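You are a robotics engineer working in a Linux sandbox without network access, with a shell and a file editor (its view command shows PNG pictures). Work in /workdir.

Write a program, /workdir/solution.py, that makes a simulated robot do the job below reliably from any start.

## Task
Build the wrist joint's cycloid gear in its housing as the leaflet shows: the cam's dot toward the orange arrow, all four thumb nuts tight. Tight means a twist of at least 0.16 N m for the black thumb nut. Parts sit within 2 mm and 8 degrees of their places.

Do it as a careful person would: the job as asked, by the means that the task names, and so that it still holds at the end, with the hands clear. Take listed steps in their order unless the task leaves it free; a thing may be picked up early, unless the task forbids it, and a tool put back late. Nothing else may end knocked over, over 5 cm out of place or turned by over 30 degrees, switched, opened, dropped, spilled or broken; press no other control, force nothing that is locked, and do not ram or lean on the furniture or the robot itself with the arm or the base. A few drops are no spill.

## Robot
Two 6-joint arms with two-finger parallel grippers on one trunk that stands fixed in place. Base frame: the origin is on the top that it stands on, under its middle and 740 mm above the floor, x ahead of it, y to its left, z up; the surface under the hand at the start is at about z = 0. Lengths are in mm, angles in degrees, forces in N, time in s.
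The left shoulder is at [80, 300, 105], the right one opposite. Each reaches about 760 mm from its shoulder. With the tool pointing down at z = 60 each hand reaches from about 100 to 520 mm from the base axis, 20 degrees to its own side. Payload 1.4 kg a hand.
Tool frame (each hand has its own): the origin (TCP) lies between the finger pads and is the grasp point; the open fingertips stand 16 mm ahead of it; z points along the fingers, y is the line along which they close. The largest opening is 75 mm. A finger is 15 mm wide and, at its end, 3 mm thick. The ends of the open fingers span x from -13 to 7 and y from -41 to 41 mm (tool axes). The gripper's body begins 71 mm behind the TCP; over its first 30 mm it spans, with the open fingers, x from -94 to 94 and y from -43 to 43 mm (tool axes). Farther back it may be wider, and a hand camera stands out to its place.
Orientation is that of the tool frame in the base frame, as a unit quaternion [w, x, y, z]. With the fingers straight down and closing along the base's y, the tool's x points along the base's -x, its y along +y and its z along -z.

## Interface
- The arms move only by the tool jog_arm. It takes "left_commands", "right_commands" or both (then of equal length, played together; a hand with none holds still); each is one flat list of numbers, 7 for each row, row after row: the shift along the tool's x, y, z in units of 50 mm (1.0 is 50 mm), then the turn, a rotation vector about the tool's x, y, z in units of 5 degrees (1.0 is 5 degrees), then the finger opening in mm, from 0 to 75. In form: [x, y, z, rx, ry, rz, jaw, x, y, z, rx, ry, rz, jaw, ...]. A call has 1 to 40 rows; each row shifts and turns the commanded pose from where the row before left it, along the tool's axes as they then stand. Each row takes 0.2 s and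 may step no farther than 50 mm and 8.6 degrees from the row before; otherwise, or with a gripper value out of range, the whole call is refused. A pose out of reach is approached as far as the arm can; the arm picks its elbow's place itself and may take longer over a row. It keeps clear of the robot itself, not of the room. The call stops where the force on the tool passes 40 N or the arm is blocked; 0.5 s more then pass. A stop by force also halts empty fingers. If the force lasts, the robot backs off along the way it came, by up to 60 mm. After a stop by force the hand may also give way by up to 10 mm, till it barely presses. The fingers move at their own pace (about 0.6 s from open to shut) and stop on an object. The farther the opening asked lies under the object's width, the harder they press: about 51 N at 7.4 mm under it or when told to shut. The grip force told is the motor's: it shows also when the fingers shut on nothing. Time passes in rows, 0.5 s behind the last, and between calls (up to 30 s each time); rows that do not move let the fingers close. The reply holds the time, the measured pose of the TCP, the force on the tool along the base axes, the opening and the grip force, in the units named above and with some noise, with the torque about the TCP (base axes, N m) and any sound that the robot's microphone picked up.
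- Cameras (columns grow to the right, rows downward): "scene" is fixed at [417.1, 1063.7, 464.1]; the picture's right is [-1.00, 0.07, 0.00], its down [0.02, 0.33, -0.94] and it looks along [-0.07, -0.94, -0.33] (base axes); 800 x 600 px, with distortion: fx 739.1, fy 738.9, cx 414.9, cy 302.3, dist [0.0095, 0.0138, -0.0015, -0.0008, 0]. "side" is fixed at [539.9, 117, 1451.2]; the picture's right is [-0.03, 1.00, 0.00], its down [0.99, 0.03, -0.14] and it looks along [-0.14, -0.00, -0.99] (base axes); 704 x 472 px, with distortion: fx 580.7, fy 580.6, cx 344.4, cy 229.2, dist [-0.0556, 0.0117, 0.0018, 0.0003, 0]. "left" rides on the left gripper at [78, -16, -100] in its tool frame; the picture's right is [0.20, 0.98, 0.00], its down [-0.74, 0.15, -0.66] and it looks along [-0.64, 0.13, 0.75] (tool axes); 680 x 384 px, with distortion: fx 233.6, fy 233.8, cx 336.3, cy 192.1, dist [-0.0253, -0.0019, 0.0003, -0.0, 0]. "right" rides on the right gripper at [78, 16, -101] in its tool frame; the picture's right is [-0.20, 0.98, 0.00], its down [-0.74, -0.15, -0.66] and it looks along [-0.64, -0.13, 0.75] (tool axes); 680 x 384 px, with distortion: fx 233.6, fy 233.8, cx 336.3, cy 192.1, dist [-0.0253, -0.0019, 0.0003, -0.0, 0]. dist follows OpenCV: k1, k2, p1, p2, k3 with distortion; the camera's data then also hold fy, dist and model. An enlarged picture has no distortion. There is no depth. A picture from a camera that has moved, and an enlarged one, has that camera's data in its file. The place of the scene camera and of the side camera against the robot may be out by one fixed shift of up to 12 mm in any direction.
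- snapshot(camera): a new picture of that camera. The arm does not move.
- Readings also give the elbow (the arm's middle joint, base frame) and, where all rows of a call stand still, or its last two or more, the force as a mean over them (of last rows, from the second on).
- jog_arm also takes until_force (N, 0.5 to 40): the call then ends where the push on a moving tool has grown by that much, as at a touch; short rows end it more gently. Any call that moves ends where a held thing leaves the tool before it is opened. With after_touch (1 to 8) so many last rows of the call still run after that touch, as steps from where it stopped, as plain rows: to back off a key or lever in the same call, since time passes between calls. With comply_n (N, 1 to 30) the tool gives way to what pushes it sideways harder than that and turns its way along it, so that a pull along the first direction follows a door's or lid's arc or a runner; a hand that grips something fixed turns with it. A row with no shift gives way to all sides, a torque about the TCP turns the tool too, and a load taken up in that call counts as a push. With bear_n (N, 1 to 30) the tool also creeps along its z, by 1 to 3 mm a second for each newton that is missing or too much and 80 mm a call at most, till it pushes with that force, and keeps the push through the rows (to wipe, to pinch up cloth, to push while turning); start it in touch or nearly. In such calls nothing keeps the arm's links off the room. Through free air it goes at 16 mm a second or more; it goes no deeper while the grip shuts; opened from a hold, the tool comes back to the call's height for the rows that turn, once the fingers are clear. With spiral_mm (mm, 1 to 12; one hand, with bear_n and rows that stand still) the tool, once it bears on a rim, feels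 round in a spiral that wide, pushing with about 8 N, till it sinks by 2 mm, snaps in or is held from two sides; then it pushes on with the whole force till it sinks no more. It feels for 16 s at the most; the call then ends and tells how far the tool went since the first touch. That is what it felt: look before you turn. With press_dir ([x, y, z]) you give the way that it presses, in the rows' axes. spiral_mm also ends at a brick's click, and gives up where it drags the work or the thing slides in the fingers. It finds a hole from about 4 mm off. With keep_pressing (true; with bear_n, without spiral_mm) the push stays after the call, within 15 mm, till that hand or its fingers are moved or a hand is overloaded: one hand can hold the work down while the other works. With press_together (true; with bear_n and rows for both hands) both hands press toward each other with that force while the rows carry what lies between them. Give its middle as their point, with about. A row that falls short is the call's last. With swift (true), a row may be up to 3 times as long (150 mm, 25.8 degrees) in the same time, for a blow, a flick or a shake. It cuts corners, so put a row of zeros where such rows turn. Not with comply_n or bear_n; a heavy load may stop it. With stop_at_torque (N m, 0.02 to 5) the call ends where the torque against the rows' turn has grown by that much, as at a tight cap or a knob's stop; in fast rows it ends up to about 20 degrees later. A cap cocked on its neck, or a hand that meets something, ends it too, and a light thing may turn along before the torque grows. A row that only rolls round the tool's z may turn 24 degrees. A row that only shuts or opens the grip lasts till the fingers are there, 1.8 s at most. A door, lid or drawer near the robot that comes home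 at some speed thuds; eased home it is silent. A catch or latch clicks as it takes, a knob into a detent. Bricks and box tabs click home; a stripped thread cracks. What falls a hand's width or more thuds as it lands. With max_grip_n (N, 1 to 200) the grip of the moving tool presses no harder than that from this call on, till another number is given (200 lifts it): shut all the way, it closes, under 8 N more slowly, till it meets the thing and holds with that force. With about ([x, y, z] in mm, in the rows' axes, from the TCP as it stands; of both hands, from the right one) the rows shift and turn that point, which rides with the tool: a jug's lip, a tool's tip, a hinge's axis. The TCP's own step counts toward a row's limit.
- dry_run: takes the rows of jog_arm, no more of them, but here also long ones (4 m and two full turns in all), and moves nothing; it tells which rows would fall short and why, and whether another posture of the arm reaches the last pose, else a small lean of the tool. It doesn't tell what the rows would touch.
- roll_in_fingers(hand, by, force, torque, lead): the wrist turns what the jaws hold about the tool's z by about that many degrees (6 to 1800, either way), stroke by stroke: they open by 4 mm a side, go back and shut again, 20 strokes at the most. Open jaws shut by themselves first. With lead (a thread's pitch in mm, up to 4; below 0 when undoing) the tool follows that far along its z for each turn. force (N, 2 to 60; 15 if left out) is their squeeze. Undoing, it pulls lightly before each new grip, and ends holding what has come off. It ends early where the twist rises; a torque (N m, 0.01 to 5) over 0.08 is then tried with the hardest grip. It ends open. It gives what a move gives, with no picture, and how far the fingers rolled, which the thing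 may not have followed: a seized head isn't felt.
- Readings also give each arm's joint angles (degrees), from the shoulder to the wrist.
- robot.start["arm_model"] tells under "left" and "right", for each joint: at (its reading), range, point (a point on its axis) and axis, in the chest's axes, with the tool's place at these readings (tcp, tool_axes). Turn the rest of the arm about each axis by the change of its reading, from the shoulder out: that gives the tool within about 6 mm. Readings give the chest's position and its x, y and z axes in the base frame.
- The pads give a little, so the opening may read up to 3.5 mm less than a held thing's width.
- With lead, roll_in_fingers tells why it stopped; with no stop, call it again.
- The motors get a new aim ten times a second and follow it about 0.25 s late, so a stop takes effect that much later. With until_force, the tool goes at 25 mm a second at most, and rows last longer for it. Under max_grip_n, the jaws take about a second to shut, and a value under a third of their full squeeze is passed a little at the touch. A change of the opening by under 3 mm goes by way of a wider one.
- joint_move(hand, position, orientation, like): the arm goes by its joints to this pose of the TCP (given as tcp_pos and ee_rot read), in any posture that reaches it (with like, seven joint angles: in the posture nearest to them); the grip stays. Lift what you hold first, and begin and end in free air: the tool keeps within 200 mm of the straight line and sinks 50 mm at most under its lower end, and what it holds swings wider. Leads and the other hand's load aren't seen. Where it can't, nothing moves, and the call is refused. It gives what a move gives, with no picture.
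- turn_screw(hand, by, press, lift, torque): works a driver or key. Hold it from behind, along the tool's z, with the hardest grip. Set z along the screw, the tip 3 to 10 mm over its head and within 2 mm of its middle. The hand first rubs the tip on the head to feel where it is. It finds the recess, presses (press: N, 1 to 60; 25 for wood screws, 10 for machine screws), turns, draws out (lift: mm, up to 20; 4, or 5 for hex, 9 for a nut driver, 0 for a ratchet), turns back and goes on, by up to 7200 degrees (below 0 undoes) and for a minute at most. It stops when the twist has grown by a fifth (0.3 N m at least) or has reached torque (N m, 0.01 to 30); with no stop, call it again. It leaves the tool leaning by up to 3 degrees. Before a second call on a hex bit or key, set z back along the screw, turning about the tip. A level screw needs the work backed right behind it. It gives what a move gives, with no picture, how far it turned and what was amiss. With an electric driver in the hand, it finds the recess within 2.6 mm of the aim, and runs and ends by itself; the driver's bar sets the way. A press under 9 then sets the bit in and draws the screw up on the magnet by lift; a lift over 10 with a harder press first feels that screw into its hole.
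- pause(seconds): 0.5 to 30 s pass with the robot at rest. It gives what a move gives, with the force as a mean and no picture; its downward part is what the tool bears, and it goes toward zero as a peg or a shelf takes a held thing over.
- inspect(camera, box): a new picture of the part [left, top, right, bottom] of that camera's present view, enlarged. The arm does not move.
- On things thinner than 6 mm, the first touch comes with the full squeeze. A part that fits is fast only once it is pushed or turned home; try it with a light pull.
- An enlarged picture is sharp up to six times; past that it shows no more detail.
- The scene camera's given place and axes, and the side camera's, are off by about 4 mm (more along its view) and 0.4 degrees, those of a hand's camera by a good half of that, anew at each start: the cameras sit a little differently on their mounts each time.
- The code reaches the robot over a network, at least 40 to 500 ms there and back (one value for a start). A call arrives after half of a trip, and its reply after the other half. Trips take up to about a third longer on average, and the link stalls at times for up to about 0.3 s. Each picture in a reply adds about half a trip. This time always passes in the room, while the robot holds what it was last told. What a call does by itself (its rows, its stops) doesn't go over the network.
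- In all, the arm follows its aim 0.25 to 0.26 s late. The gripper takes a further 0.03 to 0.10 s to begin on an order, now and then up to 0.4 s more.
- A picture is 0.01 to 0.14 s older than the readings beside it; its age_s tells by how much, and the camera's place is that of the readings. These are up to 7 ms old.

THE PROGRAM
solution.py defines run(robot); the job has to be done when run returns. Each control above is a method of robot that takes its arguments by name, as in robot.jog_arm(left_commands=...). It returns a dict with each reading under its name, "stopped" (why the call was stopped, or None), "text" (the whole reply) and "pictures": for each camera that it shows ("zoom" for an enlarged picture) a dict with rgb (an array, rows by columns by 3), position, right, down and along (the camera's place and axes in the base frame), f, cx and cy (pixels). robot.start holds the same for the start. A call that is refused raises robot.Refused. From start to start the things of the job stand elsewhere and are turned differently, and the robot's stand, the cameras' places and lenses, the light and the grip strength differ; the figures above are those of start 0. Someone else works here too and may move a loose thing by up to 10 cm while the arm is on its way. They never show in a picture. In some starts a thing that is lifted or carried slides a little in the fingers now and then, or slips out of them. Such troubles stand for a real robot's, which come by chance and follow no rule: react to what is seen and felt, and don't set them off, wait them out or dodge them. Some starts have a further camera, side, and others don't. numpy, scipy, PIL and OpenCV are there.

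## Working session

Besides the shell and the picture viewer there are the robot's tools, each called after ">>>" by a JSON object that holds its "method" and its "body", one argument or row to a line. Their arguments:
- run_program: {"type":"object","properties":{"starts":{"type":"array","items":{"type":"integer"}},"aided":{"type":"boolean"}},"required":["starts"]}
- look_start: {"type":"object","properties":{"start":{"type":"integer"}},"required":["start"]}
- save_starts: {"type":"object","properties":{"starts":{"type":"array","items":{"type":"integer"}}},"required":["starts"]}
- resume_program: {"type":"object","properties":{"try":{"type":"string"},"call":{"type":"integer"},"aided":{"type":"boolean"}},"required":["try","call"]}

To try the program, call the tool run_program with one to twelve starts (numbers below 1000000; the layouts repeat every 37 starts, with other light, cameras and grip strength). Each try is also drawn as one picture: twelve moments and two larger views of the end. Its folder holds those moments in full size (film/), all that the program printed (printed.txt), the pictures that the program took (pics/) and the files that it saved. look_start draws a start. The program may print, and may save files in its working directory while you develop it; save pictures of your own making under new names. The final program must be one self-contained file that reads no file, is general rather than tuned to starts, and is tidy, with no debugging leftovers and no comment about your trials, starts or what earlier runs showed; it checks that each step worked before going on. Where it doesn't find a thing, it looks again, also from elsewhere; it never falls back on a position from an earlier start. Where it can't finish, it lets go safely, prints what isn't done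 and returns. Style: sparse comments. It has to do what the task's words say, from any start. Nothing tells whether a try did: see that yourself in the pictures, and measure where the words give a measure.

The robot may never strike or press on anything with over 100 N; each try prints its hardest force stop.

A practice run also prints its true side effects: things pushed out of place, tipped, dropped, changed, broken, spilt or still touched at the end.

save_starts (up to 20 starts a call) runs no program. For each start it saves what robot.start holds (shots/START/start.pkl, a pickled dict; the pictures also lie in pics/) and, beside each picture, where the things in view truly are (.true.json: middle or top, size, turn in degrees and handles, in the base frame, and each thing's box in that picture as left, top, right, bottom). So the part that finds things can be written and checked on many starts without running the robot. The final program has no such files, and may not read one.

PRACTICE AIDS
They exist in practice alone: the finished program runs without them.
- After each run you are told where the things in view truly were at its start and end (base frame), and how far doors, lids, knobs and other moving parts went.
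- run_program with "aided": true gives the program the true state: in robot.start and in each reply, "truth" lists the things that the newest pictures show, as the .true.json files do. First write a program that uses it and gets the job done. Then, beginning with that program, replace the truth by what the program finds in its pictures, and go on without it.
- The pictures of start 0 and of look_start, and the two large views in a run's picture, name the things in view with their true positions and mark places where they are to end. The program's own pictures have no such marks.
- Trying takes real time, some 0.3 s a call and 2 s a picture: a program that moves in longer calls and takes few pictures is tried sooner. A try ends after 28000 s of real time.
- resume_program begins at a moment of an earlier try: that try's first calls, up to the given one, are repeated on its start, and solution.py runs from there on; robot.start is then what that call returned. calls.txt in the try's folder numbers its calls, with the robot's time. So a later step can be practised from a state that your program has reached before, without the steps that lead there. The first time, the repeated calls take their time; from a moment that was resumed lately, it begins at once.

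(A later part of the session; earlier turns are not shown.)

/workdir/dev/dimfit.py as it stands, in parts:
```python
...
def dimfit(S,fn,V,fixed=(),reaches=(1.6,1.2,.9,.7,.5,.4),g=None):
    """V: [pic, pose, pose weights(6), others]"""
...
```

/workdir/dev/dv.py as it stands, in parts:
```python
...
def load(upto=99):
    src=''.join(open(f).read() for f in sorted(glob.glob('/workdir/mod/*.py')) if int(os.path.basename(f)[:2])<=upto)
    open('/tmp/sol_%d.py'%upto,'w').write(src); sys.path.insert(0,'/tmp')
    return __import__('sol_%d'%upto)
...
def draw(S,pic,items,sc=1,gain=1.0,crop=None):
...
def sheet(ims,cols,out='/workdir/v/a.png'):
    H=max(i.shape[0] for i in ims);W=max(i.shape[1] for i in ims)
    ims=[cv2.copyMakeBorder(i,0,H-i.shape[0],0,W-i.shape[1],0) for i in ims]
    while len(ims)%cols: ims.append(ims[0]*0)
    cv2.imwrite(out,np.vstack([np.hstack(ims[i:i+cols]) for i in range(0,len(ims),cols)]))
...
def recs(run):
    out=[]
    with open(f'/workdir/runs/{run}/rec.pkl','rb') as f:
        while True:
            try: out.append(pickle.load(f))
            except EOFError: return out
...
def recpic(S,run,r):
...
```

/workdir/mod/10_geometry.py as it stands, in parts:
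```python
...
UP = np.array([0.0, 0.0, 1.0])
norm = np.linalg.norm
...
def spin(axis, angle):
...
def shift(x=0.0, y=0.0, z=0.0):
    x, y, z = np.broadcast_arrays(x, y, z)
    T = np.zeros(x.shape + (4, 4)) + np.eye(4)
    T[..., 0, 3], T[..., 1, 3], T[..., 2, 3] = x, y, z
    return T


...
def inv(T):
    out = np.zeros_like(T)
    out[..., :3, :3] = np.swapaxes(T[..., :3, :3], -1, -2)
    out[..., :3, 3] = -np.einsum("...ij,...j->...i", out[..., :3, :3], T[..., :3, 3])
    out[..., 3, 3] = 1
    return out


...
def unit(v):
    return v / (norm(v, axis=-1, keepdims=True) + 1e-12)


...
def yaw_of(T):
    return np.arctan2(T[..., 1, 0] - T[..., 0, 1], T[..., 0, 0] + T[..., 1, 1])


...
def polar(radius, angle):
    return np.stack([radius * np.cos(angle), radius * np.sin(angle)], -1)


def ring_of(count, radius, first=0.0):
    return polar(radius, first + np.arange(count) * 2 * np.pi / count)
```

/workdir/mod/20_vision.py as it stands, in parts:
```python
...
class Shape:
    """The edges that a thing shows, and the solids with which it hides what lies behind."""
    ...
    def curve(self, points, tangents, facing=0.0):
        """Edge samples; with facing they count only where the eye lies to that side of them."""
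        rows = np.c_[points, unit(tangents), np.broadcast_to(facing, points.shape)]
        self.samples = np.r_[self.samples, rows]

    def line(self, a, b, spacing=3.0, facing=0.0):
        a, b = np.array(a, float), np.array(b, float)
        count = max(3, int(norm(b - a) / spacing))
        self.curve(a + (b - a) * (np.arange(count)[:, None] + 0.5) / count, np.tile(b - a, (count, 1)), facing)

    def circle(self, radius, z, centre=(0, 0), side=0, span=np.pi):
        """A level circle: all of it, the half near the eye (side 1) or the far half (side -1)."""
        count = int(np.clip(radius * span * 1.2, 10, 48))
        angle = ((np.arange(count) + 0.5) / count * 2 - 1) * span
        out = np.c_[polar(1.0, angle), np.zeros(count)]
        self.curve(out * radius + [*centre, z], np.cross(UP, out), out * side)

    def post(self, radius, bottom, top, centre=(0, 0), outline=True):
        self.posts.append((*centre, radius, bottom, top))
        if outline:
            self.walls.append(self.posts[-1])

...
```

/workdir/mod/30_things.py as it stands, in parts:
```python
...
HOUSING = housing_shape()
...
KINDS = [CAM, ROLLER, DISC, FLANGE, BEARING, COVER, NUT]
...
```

View /workdir/start0/pics/000_scene.png

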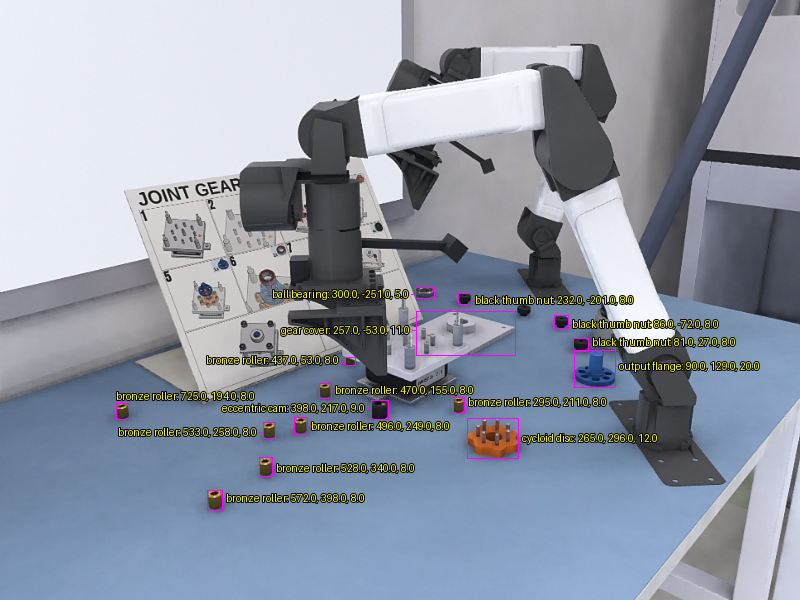

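```bash
cd /workdir && cat dev/dimfit.py dev/dims.py dev/cov.py dev/inhand.py dev/plan.py; ls runs; ls runs/012_start7 | grep -v ov_ ; ls v
```

```text
from dv import *
from scipy.spatial import cKDTree
def dimfit(S,fn,V,fixed=(),reaches=(1.6,1.2,.9,.7,.5,.4),g=None):
    """V: [pic, pose, pose weights(6), others]"""
    from sol_99 import outline,nearest_edges,motion,step_of,inv,norm
    keys=fn.__code__.co_varnames[:fn.__code__.co_argcount]; g=np.array(fn.__defaults__ if g is None else g,float); g0=g.copy(); T0=[v[1] for v in V]; n0=len(g)
    wg=np.array([30 if k in fixed else .03 for k in keys]); sc=np.array([.03,.03,.03,1,1,1])
    for reach in reaches:
        M=[]
        for pic,T,_,o in V:
            p,uv,n=outline(pic,fn(*g),T,o); px=norm(T[:3,3]-pic.place[:3,3])/pic.f; gap,s=nearest_edges(pic,uv,n,max(2,reach/px)); k=s>1
            M.append((uv[k],(uv+gap[:,None]*n)[k],n[k],px,np.clip(s[k]/4,0,1)*min(1,.15/px)))
        def one(i,sh,d):
            pic,T,wp,o=V[i]; u0,u,n,px,w=M[i]; Tn=T@motion(d*sc); _,uv,nn=outline(pic,sh,Tn); j=cKDTree(np.c_[uv,abs(nn)*5]).query(np.c_[u0,abs(n)*5])[1]
            return np.r_[((u-uv[j])*nn[j]).sum(1)*px*w,step_of(inv(T0[i])@Tn)*wp]
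        sh=fn(*g); shs=[fn(*(g+d*1e-4)) for d in np.eye(n0)]; A=np.diag(wg**2+.01); b=wg**2*(g-g0); keep=[]
        for i in range(len(V)):
            e=one(i,sh,np.zeros(6)); Jg=np.array([(one(i,s,np.zeros(6))-e)/1e-4 for s in shs]).T; Jp=np.array([(one(i,sh,d*1e-4)-e)/1e-4 for d in np.eye(6)]).T
            Jg[abs(Jg)>50]=0; Jp[:-6][abs(Jp[:-6])>50]=0; w=1/(1+(e/(reach/3))**2); w[-6:]=1
            P=np.linalg.inv(Jp.T@(Jp*w[:,None])+.01*np.eye(6)); C=Jp.T@(Jg*w[:,None]); bp=Jp.T@(w*e)
            A+=Jg.T@(Jg*w[:,None])-C.T@P@C; b+=Jg.T@(w*e)-C.T@P@bp; keep.append((P,C,bp))
        x=-np.linalg.solve(A,b); g=g+x
        for v,(P,C,bp) in zip(V,keep): v[1]=v[1]@motion(-P@(bp+C@x)*sc)
    print(fn.__name__,dict(zip(keys,np.round(g,2).tolist())),np.round([S.refine([v[0]],fn(*g),v[1],[.05]*3+[5]*3,.7,v[3]).quality for v in V],2)[:24])
    return g
from dv import *
S=load(20); from sol_20 import *
from scipy.spatial import cKDTree
from scipy.optimize import least_squares
def roller(r=7,h=16,c=1,rb=3.8,cb=1.1,rt=6):
    s=Shape(); s.post(r,0,h-c); s.circle(r,0); s.circle(r,h-c); s.circle(rt,h); s.circle(rb+cb,h); s.circle(rb,h-cb,side=-1); return s
def cam(r=10.5,h=18,hs=15.5,rt=9.6,e=2.2,rh=5.2,fl=3.6,xd=6.2,rd=2.3):
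    s=Shape(); s.post(r,0,hs); s.post(rt,hs,h,outline=False); s.circle(r,0); s.circle(rt,h); s.circle(r,hs,side=1); s.circle(rd,h,(xd,0))
    a=np.arccos(-fl/rh); s.circle(rh,h,(-e,0),span=a); y=rh*np.sin(a); s.line((-e-fl,-y,h),(-e-fl,y,h),1.5); return s
def cyc(R,rr,e,n=112):
    t=(np.arange(n)+.5)*2*np.pi/n; P=polar(R,t)-polar(e,8*t); T=unit(polar(R,t+np.pi/2)-polar(8*e,8*t+np.pi/2)); return P-rr*np.c_[T[:,1],-T[:,0]],T
def disc(R=36.3,rr=7.3,e=2.4,t=10,rh=10.8,Rp=18.5,rp=2.5,h=24,cp=.9,ph=0):
    s=Shape(); P,T=cyc(R,rr,e); z=0*P[:,0]; s.curve(np.c_[P,z+t],np.c_[T,z]); s.curve(np.c_[P,z],np.c_[T,z],np.c_[T[:,1],-T[:,0],z])
    s.post(R-rr-e,0,t,outline=False); s.circle(rh,t)
    for c in ring_of(7,R-rr+e-8,np.pi/7): s.post(8,0,t,c,outline=False)
    for c in ring_of(7,Rp,PH+ph*DEG): s.post(rp,t,h-cp,c); s.circle(rp,t,c); s.circle(rp-cp,h,c)
    return s
def flange(r=28,t=7,Rh=18.5,rh=5,rc=11,hc=10,rs=8.75,h=40,c=1.2):
    s=Shape(); s.post(r,0,t); s.circle(r,0); s.circle(r,t); s.post(rc,t,hc,outline=False); s.circle(rc,hc); s.circle(rc,t); s.post(rs,hc,h-c); s.circle(rs,hc); s.circle(rs-c,h)
    for p in ring_of(7,Rh): s.circle(rh,t,p)
    return s
def bearing(r=18,h=10,r1=15.7,r2=11.9,rb=9.7,c=1):
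    s=Shape(); s.post(r,0,h-c); s.circle(r,0); s.circle(r,h-c,side=-1); s.circle(r1,h); s.circle(r2,h); s.circle(rb,h-c,side=1); return s
def cover(W=63,t=7,rb=22.5,h=22,rh=10.5,Wp=50.5,rs=3.6,hb=7.01):
    s=Shape(); s.plate(W,0,t); s.post(rb,t,h); s.circle(rb,hb); s.circle(rb,h); s.circle(rh,h)
    for p in ring_of(4,Wp*2**.5,np.pi/4): s.circle(rs,t,p)
    return s
def nut(r=11.3,h=15,hc=5.5,rc=6.5,rh=3,c=.3):
    s=Shape(); s.post(r,hc,h); s.post(rc,0,hc); s.circle(rc,0); s.circle(r,hc,side=1); s.circle(r-c,h); s.circle(rh,h); return s
PH=np.pi/7
K={'roller':(roller,0,['0/045','0/049','1/042','1/046','7/036','7/039','2/044'],[(2,1),(3,0)]),'cam':(cam,1,['0/038','0/042','1/036','2/037','2/040'],[(1,0)]),'disc':(disc,7,['1/050','1/053','7/042','7/046'],[(3,0)]),'flange':(flange,7,['7/050','7/054'],[(4,0),(7,0)]),
'bearing':(bearing,0,['1/057','1/060'],[(5,0),(6,0)]),'cover':(cover,4,['2/055'],[(6,0)]),'nut':(nut,0,['7/057','7/061','1/063','2/063'],[(4,0),(5,0),(7,0)])}
ims=[]
for name in sys.argv[1:] or K:
    fn,sym,hands,scenes=K[name]; keys=fn.__code__.co_varnames[:fn.__code__.co_argcount]; g=np.array(fn.__defaults__,float); V=[]
    for st,f in [(0,'runs/006_start0/pics/%03d_zoom'%k) for k,_ in scenes]+[(int(h[0]),f'runs/005_start{h[0]}/pics/{h[2:]}_zoom') for h in hands]:
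        pic=Picture(pdata('/workdir/'+f)); sc='006' in f
        c=[np.array(t['centre']) for t in truth(st) if name in t['name']]; P=min(c,key=lambda p:norm(pic.project(p)-[pic.width/2,pic.height/2]))
        yaws=np.arange(0,360/sym,6) if sym else [0]
        # pull the guess into the picture
        a,b=pic.rays([pic.project(P),[pic.width/2,pic.height/2]]); d=norm(P-pic.place[:3,3]); P0=P+(0 if sc else (b-a)*d); ax=unit(P0-pic.place[:3,3])
        C=scan(pic,fn(*g),[upright(*(P0+ax*k-[0,0,P[2]]),y*DEG) for y in yaws for k in ([0] if sc else (-30,-24,-18,-12,-6,0,6,12,18,24,30))],30,size=140 if name in('cover','disc','flange') else 50)
        sp=[.007,.007,1,4,4,4] if sc else [.06,.06,1,15,15,15]
        F=max((refine([pic],fn(*g),T,sp,2) for _,T in C[:4]),key=lambda f:f.quality)
        V.append([pic,F.pose,sc,C[0][1]])
    g0=g.copy()
    for reach in (1.6,1.2,.9,.7,.5,.4):
        M=[]
        for pic,T,sc,_ in V:
            p,uv,n=outline(pic,fn(*g),T); px=norm(T[:3,3]-pic.place[:3,3])/pic.f; gap,s=nearest_edges(pic,uv,n,max(2,reach/px)); k=s>1
            M.append((uv[k],(uv+gap[:,None]*n)[k],n[k],px,np.clip(s[k]/4,0,1)))
        def f(x):
            sh=fn(*(g+x[:len(g)])); r=[(g+x[:len(g)]-g0)*.03]
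            for i,((pic,T,sc,T0),(u0,u,n,px,w)) in enumerate(zip(V,M)):
                d=x[len(g)+6*i:][:6]*[.03,.03,.03,1,1,1]; Tn=T@motion(d); _,uv,nn=outline(pic,sh,Tn); j=cKDTree(np.c_[uv,abs(nn)*5]).query(np.c_[u0,abs(n)*5])[1]
                r.append(((u-uv[j])*nn[j]).sum(1)*px*w); e=step_of(inv(T0)@Tn); r.append(e*([30,30,0,.1,.1,.1] if sc else [2,2,0,.005,.005,.005]))
            return np.concatenate(r)
        x=np.zeros(len(g)+6*len(V))
        for it in range(2):
            e=f(x); J=np.array([(f(x+d*1e-4)-e)/1e-4 for d in np.eye(len(x))]).T; J[abs(J)>50]=0; w=1/(1+(e/(reach/3))**2); x-=np.linalg.solve(J.T@(J*w[:,None])+.01*np.eye(len(x)),J.T@(w*e))
        g=g+x[:len(g)]
        for i,v in enumerate(V): v[1]=v[1]@motion(x[len(g)+6*i:][:6]*[.03,.03,.03,1,1,1])
    print(name,dict(zip(keys,np.round(g,2).tolist())),[round(refine([v[0]],fn(*g),v[1],[.05]*3+[5]*3,.7).quality,2) for v in V])
    ims+=[draw(S,v[0],[(fn(*g),v[1])],2,1.6 if name in('cam','nut','flange') else 1,440) for v in V[:1]+V[-2:]]
sheet(ims,3)
from dimfit import *
S=load(99); from sol_99 import *
def cover(W=63,t=7,rb=22.4,h=21.6,rh=10.35,Wp=50.5,rs=3.4):
    s=Shape(); s.plate(W,0,t); s.post(rb,t,h); s.circle(rb,t); s.circle(rb,h); s.circle(rh,h)
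    for p in ring_of(4,Wp*2**.5,np.pi/4): s.circle(rs,t,p)
    return s
import zlib
V=[]
for run,ns in (('011_start1',(27,239,242,243,248)),('010_start0',(42,))):
    fs=sorted(glob.glob(f'/workdir/runs/{run}/pics/*zoom.png')); sm=np.array([cv2.imread(f)[::16,::16].astype('f')/255 for f in fs])**.8*255
    st=int(run.split('start')[1]); c=[t for t in truth(st) if 'cover' in t['name']][0]
    for n in ns:
        o=cv2.imread(glob.glob(f'/workdir/runs/{run}/ov_{n:03d}*')[0])[::16,::16]; f=fs[abs(sm-o).mean((1,2,3)).argmin()]; p=Picture(pdata(f[:-4]))
        G=upright(*c['centre'][:2],0,c['yaw']*DEG); tw=unit(G[:3,3]-p.place[:3,3])
        g=scan(p,COVER.shape,[shift(*tw*k)@q for k in (-20,0,20) for q in tilted(G,4*DEG)],40)[:4]; g=climb(p,COVER.shape,g,8,[]); F=best_fit(p,COVER.shape,g,[.1]*3+[30]*3,3); print(n,F.quality)
        if F.quality>.55: V.append([p,F.pose,np.array([1,1,1,.002,.002,.002]),[]])
g=dimfit(S,cover,V,['Wp'],(2.5,2,1.6,1.2,.9,.7,.5,.5))
sheet([draw(S,v[0],[(cover(*g),v[1])]) for v in V[:4]],2)
from dv import *
S=load(99); from sol_99 import *
ims=[]
for run in ('012_start7','012_start6','012_start2','012_start0'):
    R=recs(run); SH={r['n']:r for r in R if r['what']=='show'}
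    for r in R:
        if r['what']!='seated': continue
        h=SH[r['n']-1]
        if h['kind']!='roller': continue
        p=recpic(S,run,h); eye=apply(inv(r['pose']),p.place[:3,3]); ray=unit(UP*8-eye)
        f=refine([p],ROLLER.shape,r['pose'],[.03,.03,.03,9,9,9],1.5); 
        d=lambda T:(apply(inv(r['pose'])@T,UP*8)-UP*8)@ray
        print(run[-1],h['n'],'fit %.1f first %.1f free %.1f q %.2f n %d'%(d(h['pose']),d(r['tool']@r['first']),d(f.pose),f.quality,f.count),'elev',round(np.degrees(np.arcsin(-ray[2]))),round(h['jaw'],1))
        if len(ims)<12 and h['n']%2==0 or abs(d(h['pose']))>2.5: ims.append(label(draw(S,p,[(ROLLER.shape,h['pose'])],2,1,330),'%s %d %.1f'%(run[-1],h['n'],d(h['pose']))))
sheet(ims[:12],4)
from dv import *
S=load(75); from sol_75 import *
G=pickle.load(open('gt.pkl','rb'))
class R: pass
NAMES={'eccentric cam':CAM,'bronze roller':ROLLER,'cycloid disc':DISC,'output flange':FLANGE,'ball bearing':BEARING,'gear cover':COVER,'black thumb nut':NUT}
def make(st,cls=Planner):
    r=R(); r.start=pickle.load(open(f'/workdir/shots/{st}/start.pkl','rb')); P=cls(r); room=P.room
    H=G[st][0]; room.housing=upright(H[0,3],H[1,3],54,yaw_of(H)); x=(inv(H)@G[st][1])[0,3]; room.leaflet=room.housing@LEAFLET_PLACE@shift(x)
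    for t in truth(st):
        room.things.append(Thing(NAMES[t['name']],upright(*t['centre'][:2],0,t.get('turn_deg',t.get('yaw',0))*DEG)))
    P.bare[:]=(abs(apply(inv(room.housing),P.cells))[:,:2]<(450,290)).all(1)
    for a in P.arms: a.q=a.rest
    return P
if __name__=='__main__':
  for st in map(int,sys.argv[1:]):
    P=make(st); room=P.room; out=[]; t0=time.time()
    for kind in KINDS:
        for seat in range(len(kind.seats)):
            L=room.loose(kind)
            if not L: continue
            th=min(L,key=lambda t:norm(t.pose[:2,3]-room.housing[:2,3])); p=P.plan(th,seat)
            pit=np.degrees(np.arctan2(p.grasp[:2,2]@-p.grasp[:2,0]/max(abs(p.grasp[2,2]),1e-3),-p.grasp[2,2]))
            d=min(norm(th.pose[:3,3]-a.foot) for a in P.arms)
            if p.cost>6.5: out.append('%s%s:%.0f/%.0f%s(d%d)'%(kind.name[:3],p.arm.name[0],p.cost,pit,'*'*(p.stopover is not None),d))
            th.seat=seat; th.pose=room.housing@kind.seats[seat]
    print(st,[int(norm(a.foot[:2]-room.housing[:2,3])) for a in P.arms],'%.0fs'%(time.time()-t0),*out,flush=True)
003_start6
004_start0
005_start0
005_start1
005_start2
005_start7
006_start0
006_start2
007_start0
007_start18
007_start19
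007_start2
007_start20
007_start21
007_start28
007_start34
007_start35
007_start4
007_start7
007_start9
008_start0
009_start0
009_start18
010_start0
010_start18
011_start0
011_start1
011_start2
012_start0
012_start2
012_start3
012_start4
012_start6
012_start7
bearing.state
calls.txt
cam.state
cover.state
disc.state
film
film.png
flange.state
log.txt
pics
printed.txt
rec.pkl
roller.state
solution.py
survey.state
a.png
b.png
c.png
scene1.png
side1.png
```

```bash
cd /workdir/dev && cat > dims2.py <<'EOF'
from dimfit import *
S=load(99); from sol_99 import *
def roller(r=7,h=16,hs=14.8,rt=5.87,ri=4.45,rb=3.7,hb=15.3):
    s=Shape(); s.post(r,0,hs)
    for a,z,sd in ((r,0,0),(r,hs,0),(rt,h,0),(ri,h,0),(rb,hb,-1)): s.circle(a,z,side=sd)
    return s
def cam(r=10.45,h=18,hs=16.4,rt=9.35,e=2.5,rh=5.3,fl=3.3,xd=6.35,rd=2.45):
    s=Shape(); s.post(r,0,hs); s.post(rt,hs,h,outline=False); s.circle(r,0); s.circle(rt,h); s.circle(r,hs,side=1); s.circle(rd,h,(xd,0))
    a=np.arccos(-fl/rh); s.circle(rh,h,(-e,0),span=a); y=rh*np.sin(a); s.line((-e-fl,-y,h),(-e-fl,y,h),1.5); return s
def disc(R=36.3,rr=7.5,e=2.5,t=10,rh=10.85,Rp=18.6,rp=2.5,h=24.5,cp=1.):
    s=Shape(); a=(np.arange(112)+.5)*2*np.pi/112; out=np.c_[unit(polar(R,a)-polar(8*e,8*a)),0*a]; rim=np.c_[polar(R,a)-polar(e,8*a),0*a]-rr*out
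    s.curve(rim+t*UP,np.cross(UP,out)); s.curve(rim,np.cross(UP,out),out); s.circle(rh,t); s.post(26.3,0,t,outline=False)
    for pin in ring_of(7,Rp,np.pi/7):
        s.post(8,0,t,unit(pin)*23.3,outline=False); s.post(rp,t,h-cp,pin); s.circle(rp,t,pin); s.circle(rp-cp,h,pin)
    return s
def flange(z0=0,r=28,t=7,Rh=18.6,rh=5.55,rc=11.85,hc=10,rs=9.4,h=40.2,c=1.45):
    s=Shape(); s.post(r,z0,t); s.circle(r,z0); s.circle(r,t); s.post(rc,t,hc,outline=False); s.circle(rc,hc); s.circle(rc,t); s.post(rs,hc,h-c); s.circle(rs,hc); s.circle(rs-c,h)
    for p in ring_of(7,Rh,np.pi/7): s.circle(rh,t,p)
    return s
def bearing(z0=0,r=18,h=9.8,hs=8.9,r1=15.7,r2=12.05,rb=9.7,hb=8.9):
    s=Shape(); s.post(r,z0,hs); s.circle(r,z0); s.circle(r,hs,side=-1); s.circle(r1,h); s.circle(r2,h); s.circle(rb,hb,side=1); return s
ims=[]
for name in sys.argv[1:]:
    V=[]; fn=globals()[name]; K=next(k for k in KINDS if k.name==name); SHP={k.name:k.shape for k in KINDS}|{'housing':HOUSING}
    for run in ('012_start7','012_start6','012_start2','012_start0'):
        R=recs(run); SH={r['n']:r for r in R if r['what']=='show'}
        for n,r in SH.items():
            if r['name']=='sits' and r['kind']==name:
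                H=SH[n-1]['pose']; P=min((H@s for s in K.seats),key=lambda T:norm(T[:3,3]-r['pose'][:3,3])); P=P@spin(2,yaw_of(inv(P)@r['pose']))
                V.append([recpic(S,run,r),P,np.array([300,300,1,1.5,1.5,8]),[(SHP[a],b) for a,b in r['others']]])
    V=V[::max(1,len(V)//12)]
    g=dimfit(S,fn,V,('e','R'),(2.5,2,1.6,1.2,.9,.7,.5,.5))
    ims+=[draw(S,v[0],[(fn(*g),v[1],v[3])],2,1.5,400) for v in V[:1]+V[-1:]]
sheet(ims,4)
EOF
time python3 dims2.py roller cam disc flange bearing; grep -h "SITS\|SEATED" ../runs/012_start7/log.txt | cut -c1-130; grep -h "^.\{12\}calib" ../runs/012_start*/log.txt | cut -c1-220
```

```text
roller {'r': 6.99, 'h': 16.08, 'hs': 14.88, 'rt': 5.96, 'ri': 4.5, 'rb': 4.01, 'hb': 14.6} [0.93 0.92 0.98 0.94 0.98 0.97 0.95 0.96 1.   0.95 0.96 0.93 0.93 0.96]
cam {'r': 10.53, 'h': 18.16, 'hs': 15.73, 'rt': 9.53, 'e': 2.5, 'rh': 5.36, 'fl': 3.42, 'xd': 6.38, 'rd': 2.46} [0.95 0.95 0.95 0.92]
disc {'R': 36.3, 'rr': 7.61, 'e': 2.5, 't': 10.29, 'rh': 10.88, 'Rp': 18.63, 'rp': 2.52, 'h': 23.88, 'cp': 0.0} [0.9  0.93]
flange {'z0': 0.72, 'r': 28.15, 't': 7.92, 'Rh': 18.53, 'rh': 5.59, 'rc': 12.42, 'hc': 11.36, 'rs': 9.68, 'h': 40.88, 'c': 1.52} [0.93]
bearing {'z0': 2.86, 'r': 18.03, 'h': 12.01, 'hs': 8.55, 'r1': 15.75, 'r2': 12.07, 'rb': 9.65, 'hb': 8.34} [0.91]
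 185.6   65 SEATED cam 0 [ 0.39 -0.15  0.09  0.15  0.24  0.33]
 191.2   65 SITS cam 0.9 115 [ 0.34 -0.47  0.11 -0.86 -0.09  1.52] 62
 230.3   74 SEATED roller 0 [-0.14  0.12 -0.08  0.16  0.22  0.03]
 236.3   75 SITS roller 0.89 100 [ 0.24 -0.08  0.   -0.4  -0.14  0.55] 78
 272.7   83 SEATED roller 0 [ 0.44 -0.2  -0.18  1.28  1.11 -0.88]
 278.7   83 SITS roller 0.95 100 [ 1.01 -1.22 -0.    0.13  0.18  0.43] 91
 312.0   89 SEATED roller 0 [-0.12  0.3  -0.03  0.71  0.27 -0.16]
 317.6   89 SITS roller 0.95 102 [ 0.47 -1.31  0.    0.3  -0.08  0.29] 103
 356.1   97 SEATED roller 0 [ 0.08 -0.04 -0.26  1.61  0.32 -1.01]
 362.1   97 SITS roller 0.93 101 [ 0.09 -0.92  0.   -0.15  0.33  0.14] 117
 399.4  104 SEATED roller 0 [ 0.14 -0.13 -0.09  0.52  0.74 -0.66]
 405.4  105 SITS roller 0.95 102 [ 0.16 -0.81  0.   -0.06  0.01  0.2 ] 133
 442.2  113 SEATED roller 0 [-0.23  0.18 -0.09  0.53  0.36 -0.37]
 448.1  114 SITS roller 0.91 102 [ 0.49 -0.29  0.    0.29 -0.31  0.29] 147
 485.6  122 SEATED roller 0 [-0.41  0.05  0.04 -0.12  0.58 -0.38]
 491.2  122 SITS roller 0.91 100 [ 0.4  -0.28  0.   -0.24 -0.12  0.17] 161
 528.2  129 SEATED roller 0 [ 1.04 -0.48 -0.44  1.38  2.6  -1.22]
 534.2  130 SITS roller 0.99 92 [ 0.73 -0.35 -0.   -0.13  0.05  0.04] 174
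 574.1  138 SEATED disc 0 [ 0.18 -0.01 -0.37  0.3   0.23  0.27]
 580.0  139 SITS disc 0.92 320 [-0.24 -0.05 -0.26  0.29  0.08  0.24] 188
 612.0  145 SEATED flange 0 [-0.12 -0.25 -0.03 -0.27  0.17  0.79]
 617.9  146 SITS flange 0.87 299 [-0.28 -0.34 -0.41 -0.29  0.06  1.35] 200
 653.0  152 SEATED bearing 0 [ 0.03 -0.46 -0.43  0.64 -0.22  1.84]
 658.2  153 SITS bearing 0.89 133 [-0.17 -0.67  0.    0.19 -0.1   2.17] 212
 696.8  162 SEATED cover 0 [-0.94 -0.34 -0.02  0.88 -0.25  0.62]
 701.7  163 SITS cover 0.69 229 [ 0.41 -0.03  0.18  1.35  0.88  1.21] 226
  48.8   20 calib left [ 0.    0.66 -1.65  0.4  -3.99 -2.28] [-0.   -0.   -3.64] [-0.29  0.03  0.71] [ 0.76 -0.55 -0.91] chi [8.44 5.   4.01 4.24 3.12 2.07]
 100.2   40 calib right [-0.17  0.34  0.96  0.73  2.28  0.67] [2.6  0.38 2.82] [-0.03 -0.31  0.18] [-0.08  1.84  4.92] chi [3.15 4.47 5.15 4.54 2.71 4.64]
  58.8   25 calib right [-0.    0.4  -0.63 -5.35  0.1   2.27] [-0.   -0.   -1.06] [ 0.41  0.14 -0.09] [ 0.55  2.87 -7.84] chi [15.18  9.23  5.9  17.03 11.94  4.19]
 106.2   46 calib left [ 2.53  0.48 -0.15  4.64 -0.59  1.1 ] [ 7.85  2.46 -3.95] [ 0.29 -0.42  0.17] [-0.71  2.04  4.74] chi [8.57 6.21 3.75 7.31 3.03 1.87]
  53.5   16 calib left [ 0.    0.44 -0.61 -0.01  2.12 -0.35] [-0.   -0.   -0.88] [-0.61 -0.1   0.19] [-0.95 -3.47 -4.88] chi [7.32 6.57 6.71 5.7  6.41 3.57]
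  99.2   36 calib right [0.22 0.27 0.47 0.31 2.92 1.43] [-0.51 -2.62  0.81] [-0.27 -0.1   0.05] [-2.18 -0.12  1.44] chi [5.03 5.42 5.18 6.67 5.33 2.35]
  48.2   17 calib right [ 0.    0.96 -2.12  5.88 -0.81  0.11] [-0.  -0.  -7.9] [-0.1  -0.16  0.2 ] [ 0.24 -1.28  3.59] chi [2.98 5.75 5.41 4.83 6.97 4.97]
  91.8   37 calib left [-0.69  0.4  -0.    0.98  0.11 -2.48] [-2.87  3.45 -0.91] [-0.35 -0.04  0.33] [-0.53 -2.27 -2.6 ] chi [4.11 4.57 2.37 2.11 5.48 5.89]
  39.2   17 calib left [ 0.    1.06 -1.79  0.62 -0.01  1.62] [-0.   -0.   -3.62] [-0.68  0.    0.06] [ 0.75 -1.07  1.51] chi [3.76 7.77 6.76 6.41 9.08 3.04]
  84.1   39 calib right [-0.15  0.3   1.66  1.02  1.33 -0.11] [ 1.52 -1.89  3.82] [ 0.03  0.18 -0.08] [-1.48 -0.17 -2.76] chi [ 6.51  2.04 10.3   8.8  11.56  6.17]
  53.3   17 calib right [-0.    0.61  0.36  3.6  -0.02 -0.  ] [0.   0.   0.44] [ 0.23  0.03 -0.26] [ 0.21 -0.51  1.32] chi [13.7   7.2   3.59  3.78 13.49  8.4 ]
 101.1   39 calib left [-0.03  0.49  0.56  3.83 -2.01  0.98] [ 0.22  1.62 -0.5 ] [-0.26  0.07 -0.19] [ 1.27  0.37 -1.39] chi [2.59 2.78 5.49 6.07 4.37 2.62]
real	0m10.282s
user	0m9.570s
sys	0m0.914s
```

```bash
cd /workdir/dev && python3 inhand.py
```

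```text
7 75 fit 0.3 first 0.4 free 2.2 q 0.92 n 51 elev 46 11.4
7 100 fit 0.6 first 1.0 free 10.3 q 0.80 n 54 elev 46 11.6
7 114 fit 1.8 first 2.3 free 2.1 q 0.95 n 56 elev 45 11.8
7 130 fit 1.1 first 1.5 free 2.6 q 0.98 n 51 elev 46 11.2
7 144 fit 0.7 first 1.2 free 2.8 q 0.91 n 58 elev 46 11.9
7 158 fit 0.7 first 1.2 free 2.2 q 0.89 n 53 elev 46 11.4
6 83 fit -0.5 first -0.2 free 7.6 q 0.67 n 55 elev 38 11.7
6 97 fit -0.8 first -0.6 free 10.7 q 0.88 n 52 elev 45 11.5
6 117 fit 2.1 first 2.3 free 3.4 q 0.56 n 61 elev 40 11.7
6 131 fit -0.4 first -0.2 free 11.3 q 0.85 n 54 elev 46 11.5
6 145 fit -0.8 first -0.6 free 2.2 q 0.98 n 54 elev 46 11.4
6 159 fit 0.0 first 0.0 free 7.7 q 0.71 n 52 elev 37 11.7
6 171 fit 0.3 first 0.8 free 3.7 q 0.81 n 54 elev 37 11.7
2 107 fit -1.5 first -1.5 free 1.4 q 0.91 n 53 elev 55 11.5
2 123 fit -1.1 first -1.1 free 3.1 q 0.98 n 52 elev 45 11.6
2 138 fit -1.0 first -1.0 free 2.9 q 0.93 n 54 elev 46 11.6
2 187 fit -2.3 first -3.2 free 12.9 q 0.87 n 53 elev 45 11.6
0 77 fit -0.2 first -0.2 free 2.6 q 0.91 n 54 elev 46 11.5
0 93 fit 0.5 first 0.6 free 3.0 q 0.96 n 53 elev 45 11.3
0 109 fit -0.3 first -0.3 free 2.7 q 0.91 n 56 elev 45 11.8
0 125 fit -0.6 first -0.6 free 2.4 q 0.94 n 53 elev 46 11.4
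0 139 fit -0.3 first -0.2 free 2.4 q 0.91 n 53 elev 45 11.2
0 151 fit 2.0 first 2.1 free 2.0 q 0.90 n 52 elev 46 11.6
```

View /workdir/v/a.png

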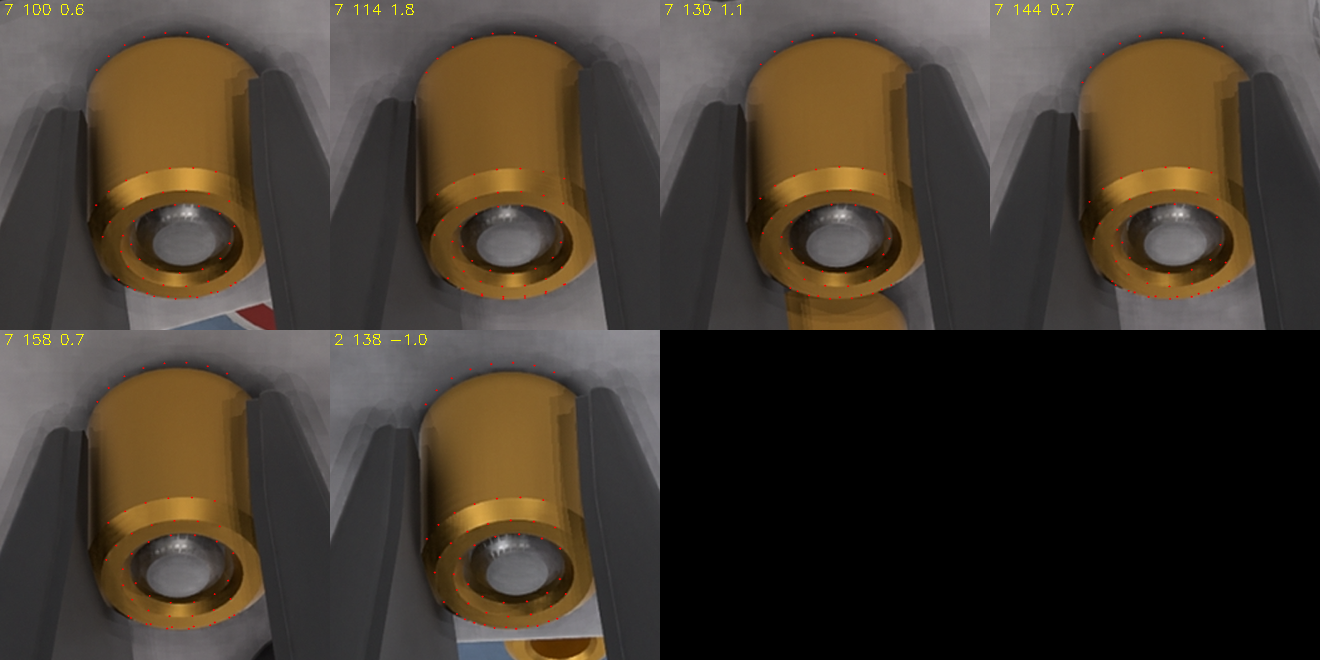

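```bash
cd /workdir/dev && cat > dims2.py <<'EOF'
from dimfit import *
S=load(99); from sol_99 import *
def roller(z0=1.1,r=7,h=16,hs=14.9,rt=5.9,ri=4.45,rb=3.7,hb=15.3):
    s=Shape(); s.post(r,z0,hs)
    for a,z,sd in ((r,z0,0),(r,hs,0),(rt,h,0),(ri,h,0),(rb,hb,-1)): s.circle(a,z,side=sd)
    return s
def cam(z0=1,r=10.45,h=18,hs=16.4,rt=9.35,e=2.5,rh=5.3,fl=3.3,xd=6.35,rd=2.45):
    s=Shape(); s.post(r,z0,hs); s.post(rt,hs,h,outline=False); s.circle(r,z0); s.circle(rt,h); s.circle(r,hs,side=1); s.circle(rd,h,(xd,0))
    a=np.arccos(-fl/rh); s.circle(rh,h,(-e,0),span=a); y=rh*np.sin(a); s.line((-e-fl,-y,h),(-e-fl,y,h),1.5); return s
def disc(z0=0,R=36.3,rr=7.5,e=2.5,t=10,rh=10.85,Rp=18.6,rp=2.5,h=24.5,cp=1.):
    s=Shape(); a=(np.arange(112)+.5)*2*np.pi/112; out=np.c_[unit(polar(R,a)-polar(8*e,8*a)),0*a]; rim=np.c_[polar(R,a)-polar(e,8*a),0*a]-rr*out
    s.curve(rim+t*UP,np.cross(UP,out)); s.curve(rim+z0*UP,np.cross(UP,out),out); s.circle(rh,t); s.post(26.3,0,t,outline=False)
    for pin in ring_of(7,Rp,np.pi/7):
        s.post(8,0,t,unit(pin)*23.3,outline=False); s.post(rp,t,h-cp,pin); s.circle(rp,t,pin); s.circle(rp-cp,h,pin)
    return s
def flange(z0=0.3,r=28,t=7.3,Rh=18.6,rh=5.55,rc=12.2,hc=10.8,rs=9.6,h=40.2,c=1.45):
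    s=Shape(); s.post(r,z0,t); s.circle(r,z0); s.circle(r,t); s.post(rc,t,hc,outline=False); s.circle(rc,hc); s.circle(rc,t); s.post(rs,hc,h-c); s.circle(rs,hc); s.circle(rs-c,h)
    for p in ring_of(7,Rh,np.pi/7): s.circle(rh,t,p)
    return s
def bearing(z0=1,r=18,h=10,hs=9,r1=15.7,r2=12.05,rb=9.7,hb=8.9):
    s=Shape(); s.post(r,z0,hs); s.circle(r,z0); s.circle(r,hs,side=-1); s.circle(r1,h); s.circle(r2,h); s.circle(rb,hb,side=1); return s
def nut(z0=0,r=11.6,rt=11.35,h=14.4,hc=5.5,rc=6.8,rh=3.25):
    s=Shape(); s.post(r,hc,h); s.post(rc,z0,hc); s.circle(rc,z0); s.circle(r,hc,side=1); s.circle(rt,h); s.circle(rh,h); return s
ims=[]
for name in sys.argv[1:]:
    V=[]; W=[];X=[]; fn=globals()[name]; K=next(k for k in KINDS if name in k.name); SHP={k.name:k.shape for k in KINDS}|{'housing':HOUSING}; name=K.name
    for run in ('012_start7','012_start6','012_start2','012_start0','012_start4'):
        R=recs(run); SH={r['n']:r for r in R if r['what']=='show'}
        for n,r in SH.items():
            if r['kind']!=name: continue
            o=[(SHP[a],b) for a,b in r['others']]
            if r['name']=='sits':
                H=SH[n-1]['pose']; P=min((H@s for s in K.seats),key=lambda T:norm(T[:3,3]-r['pose'][:3,3])); P=P@spin(2,yaw_of(inv(P)@r['pose']))@shift(z={'flange':.5,'bearing':1.8}.get(name,0))
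                V.append([recpic(S,run,r),P,np.array([300,300,1,1.5,1.5,8 if name in('cam','roller','disc') else .2]),o])
            if r['name']=='hold' and n-1 in SH and SH[n-1]['name']==name:
                X.append([recpic(S,run,SH[n-1]),SH[n-1]['pose'],np.array([100,100,1,.05,.05,.05]),[]])
                W.append([recpic(S,run,r),r['pose'],np.array([30,30,1,.02,.02,.02]),[]])
        for r in R:
            if r['what']=='seated' and SH[r['n']-1]['kind']==name and name=='roller':
                W.append([recpic(S,run,SH[r['n']-1]),r['pose'],np.array([30,30,1,1,1,1]),[]])
    V=V[::max(1,len(V)//8)]+W[::max(1,len(W)//12)]+X[::max(1,len(X)//6)]
    g=dimfit(S,fn,V,('e','R')+{'bearing':('h','r'),'flange':('z0','r'),'thumb nut':('z0','r')}.get(name,()),(1.6,1.2,.9,.7,.5,.5,.4))
    ims+=[draw(S,v[0],[(fn(*g),v[1],v[3])],2,1.5,400) for v in (W[0],V[-1])]
sheet(ims,4)
EOF
time python3 dims2.py roller cam disc flange bearing nut
```

```text
roller {'z0': 0.96, 'r': 7.01, 'h': 16.04, 'hs': 14.86, 'rt': 5.95, 'ri': 4.49, 'rb': 3.8, 'hb': 15.28} [0.94 0.96 0.98 1.   0.98 1.   0.94 0.95 0.93 0.98 0.94 1.   0.96 0.95 0.96 0.87 0.62 0.81 0.85 1.   0.98 0.92 0.96 0.89]
cam {'z0': 0.25, 'r': 10.54, 'h': 18.29, 'hs': 16.35, 'rt': 9.45, 'e': 2.5, 'rh': 5.38, 'fl': 3.4, 'xd': 6.39, 'rd': 2.46} [0.93 0.95 0.93 0.96 0.99 0.87 0.93 0.96 1.   0.94 0.96 0.96 0.96 0.87]
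disc {'z0': 0.55, 'R': 36.3, 'rr': 7.64, 'e': 2.5, 't': 10.57, 'rh': 10.88, 'Rp': 18.59, 'rp': 2.51, 'h': 25.18, 'cp': 1.07} [0.91 0.92 0.93 0.9  0.94 0.92 0.94 0.94]
flange {'z0': 0.3, 'r': 28.0, 't': 7.37, 'Rh': 18.52, 'rh': 5.59, 'rc': 12.44, 'hc': 11.21, 'rs': 9.49, 'h': 40.43, 'c': 1.46} [0.91 0.93 0.95 0.96 0.95]
bearing {'z0': 0.85, 'r': 18.0, 'h': 10.0, 'hs': 8.97, 'r1': 15.73, 'r2': 12.07, 'rb': 9.77, 'hb': 9.25} [0.93 0.99 0.98]
nut {'z0': 0.0, 'r': 11.6, 'rt': 11.43, 'h': 12.87, 'hc': 4.19, 'rc': 8.27, 'rh': 3.29} [0.97 0.95]
real	0m40.049s
user	0m35.926s
sys	0m4.014s
```

View /workdir/v/a.png

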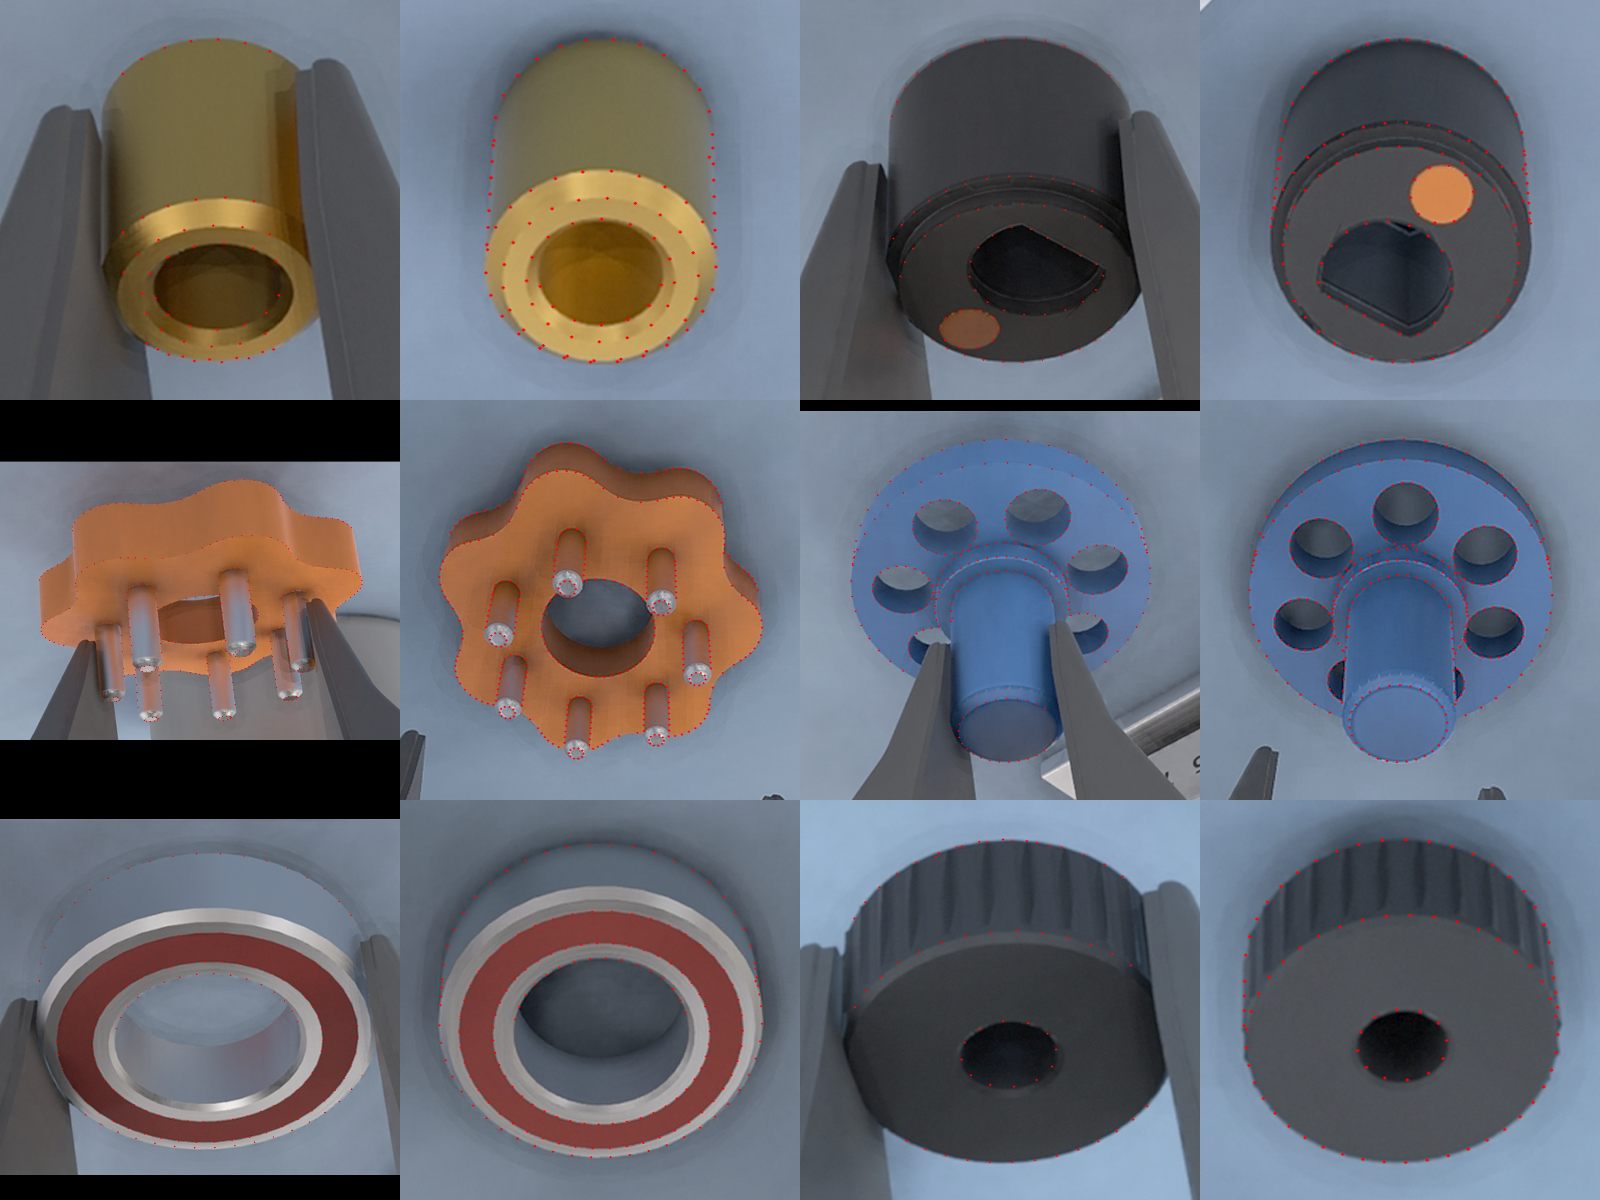

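```bash
cd /workdir && python3 - <<'EOF'
import json
T=json.load(open('shots/0/pics/000_scene.true.json'))
seen=set()
for t in T['things']:
    if t['name'] not in seen: seen.add(t['name']); print({k:v for k,v in t.items() if k!='box'})
EOF
grep "STROKE\|NUT\|RANGE" runs/012_start4/log.txt | cut -c1-190
```

```text
{'name': 'eccentric cam', 'centre': [398.0, 217.0, 9.0], 'size': [21.0, 21.0, 18.0], 'yaw': 151.0, 'tilt': 0, 'foot_top_z': [0.0, 18.0]}
{'name': 'bronze roller', 'centre': [437.0, 53.0, 8.0], 'size': [14.0, 14.0, 16.0], 'yaw': 129.0, 'tilt': 0, 'foot_top_z': [0.0, 16.0]}
{'name': 'cycloid disc', 'centre': [265.0, 296.0, 12.0], 'size': [60.0, 60.0, 24.0], 'yaw': 118.0, 'tilt': 0, 'foot_top_z': [0.0, 25.0]}
{'name': 'output flange', 'centre': [90.0, 129.0, 20.0], 'size': [56.0, 56.0, 40.0], 'yaw': 153.0, 'tilt': 0, 'foot_top_z': [0.0, 40.0]}
{'name': 'ball bearing', 'centre': [300.0, -251.0, 5.0], 'size': [36.0, 36.0, 10.0], 'yaw': -135.0, 'tilt': 0, 'foot_top_z': [0.0, 10.0]}
{'name': 'gear cover', 'centre': [257.0, -53.0, 11.0], 'size': [126.0, 126.0, 22.0], 'yaw': -133.0, 'tilt': 0, 'foot_top_z': [0.0, 22.0]}
{'name': 'black thumb nut', 'centre': [81.0, 27.0, 8.0], 'size': [23.0, 23.0, 15.0], 'yaw': -90.0, 'tilt': 0, 'foot_top_z': [0.0, 15.0]}
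 195.9   77 RANGE -112 120 6.25
 200.4   77 STROKE 0 112 lev [0.11 0.07 6.38] lag [ 0.1   0.63  0.38 -0.27  0.1   0.47] [-0.8  0.9  3.4] [-0.14  0.14  0.02] 21.6
 207.9   78 NUT 0.95 [-0.71  1.01  0.    0.3   0.43  6.66] 74
 217.3   78 STROKE 1 232 lev [-1.22 -0.65  5.28] lag [-0.33 -0.01  0.53 -0.54 -0.74  0.22] [1.  0.5 3.4] [-0.17  0.06  0.05] 21.9
 224.9   78 NUT 0.98 [-0.64  1.   -0.    0.17  0.17  6.01] 76
 233.0   78 STROKE 2 232 lev [-0.57  0.2   4.54] lag [-0.47  0.17  0.37 -0.48 -0.53 -0.24] [-1.  -0.3 -0.3] [-0.14  0.09  0.01] 21.2
 240.6   79 NUT 0.99 [-0.63  0.99 -0.    0.25  0.18  5.47] 78
 248.8   79 STROKE 3 232 lev [-0.79 -0.47  3.09] lag [-0.19 -0.04  0.31 -0.29 -0.47  0.29] [ 1.3  0.7 -0.3] [-0.11  0.01  0.02] 21.3
 256.4   80 NUT 0.99 [-0.51  0.93 -0.    0.31 -0.19  4.92] 80
 265.9   80 STROKE 4 232 lev [-0.32 -0.44  3.32] lag [-0.45  0.08  0.41 -0.34 -0.62  0.05] [ 1.2 -0.2  0.6] [0.   0.27 0.04] 21.9
 273.5   80 NUT 0.99 [-0.8   0.92 -0.    0.11  0.37  4.06] 82
 282.4   80 STROKE 5 232 lev [-0.47  0.26  2.79] lag [-0.63  0.36  0.3  -0.38 -0.66 -0.13] [-0.6 -0.8  2.4] [-0.1   0.22  0.01] 21.5
 289.9   81 NUT 0.96 [-0.58  1.07 -0.    0.34  0.08  3.22] 84
 299.9   81 STROKE 6 232 lev [-0.48 -0.07  2.34] lag [-0.34  0.49  0.28 -0.34 -0.44 -0.15] [0.7 0.8 1.5] [-0.11  0.28  0.  ] 21.1
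 307.4   81 NUT 0.98 [-0.47  0.98 -0.    0.51 -0.34  2.74] 86
 317.5   81 STROKE 7 232 lev [-0.66 -0.54  2.  ] lag [-0.28  0.23  0.5  -0.45 -0.55  0.22] [0.5 0.4 3.4] [-0.14  0.06  0.03] 21.9
 325.0   82 NUT 0.94 [-0.54  1.12  0.   -0.08  1.09  2.08] 88
 334.6   82 STROKE 8 232 lev [-0.65 -0.34  0.69] lag [-0.43  0.3   0.31 -0.29 -0.66  0.24] [0.8 0.9 1.2] [-0.14  0.05  0.05] 21.5
 342.1   82 NUT 0.96 [-0.6   0.93 -0.    0.29  0.09  1.5 ] 90
 352.2   82 STROKE 9 232 lev [3.82 2.37 0.69] lag [-0.73  0.67  0.12  0.48  0.41  1.72] [-0.6  0.9  0.6] [-0.07  0.07  0.39] 21.3
 359.7   83 NUT 0.95 [-0.63  1.2   0.    0.25  0.22  0.82] 92
```

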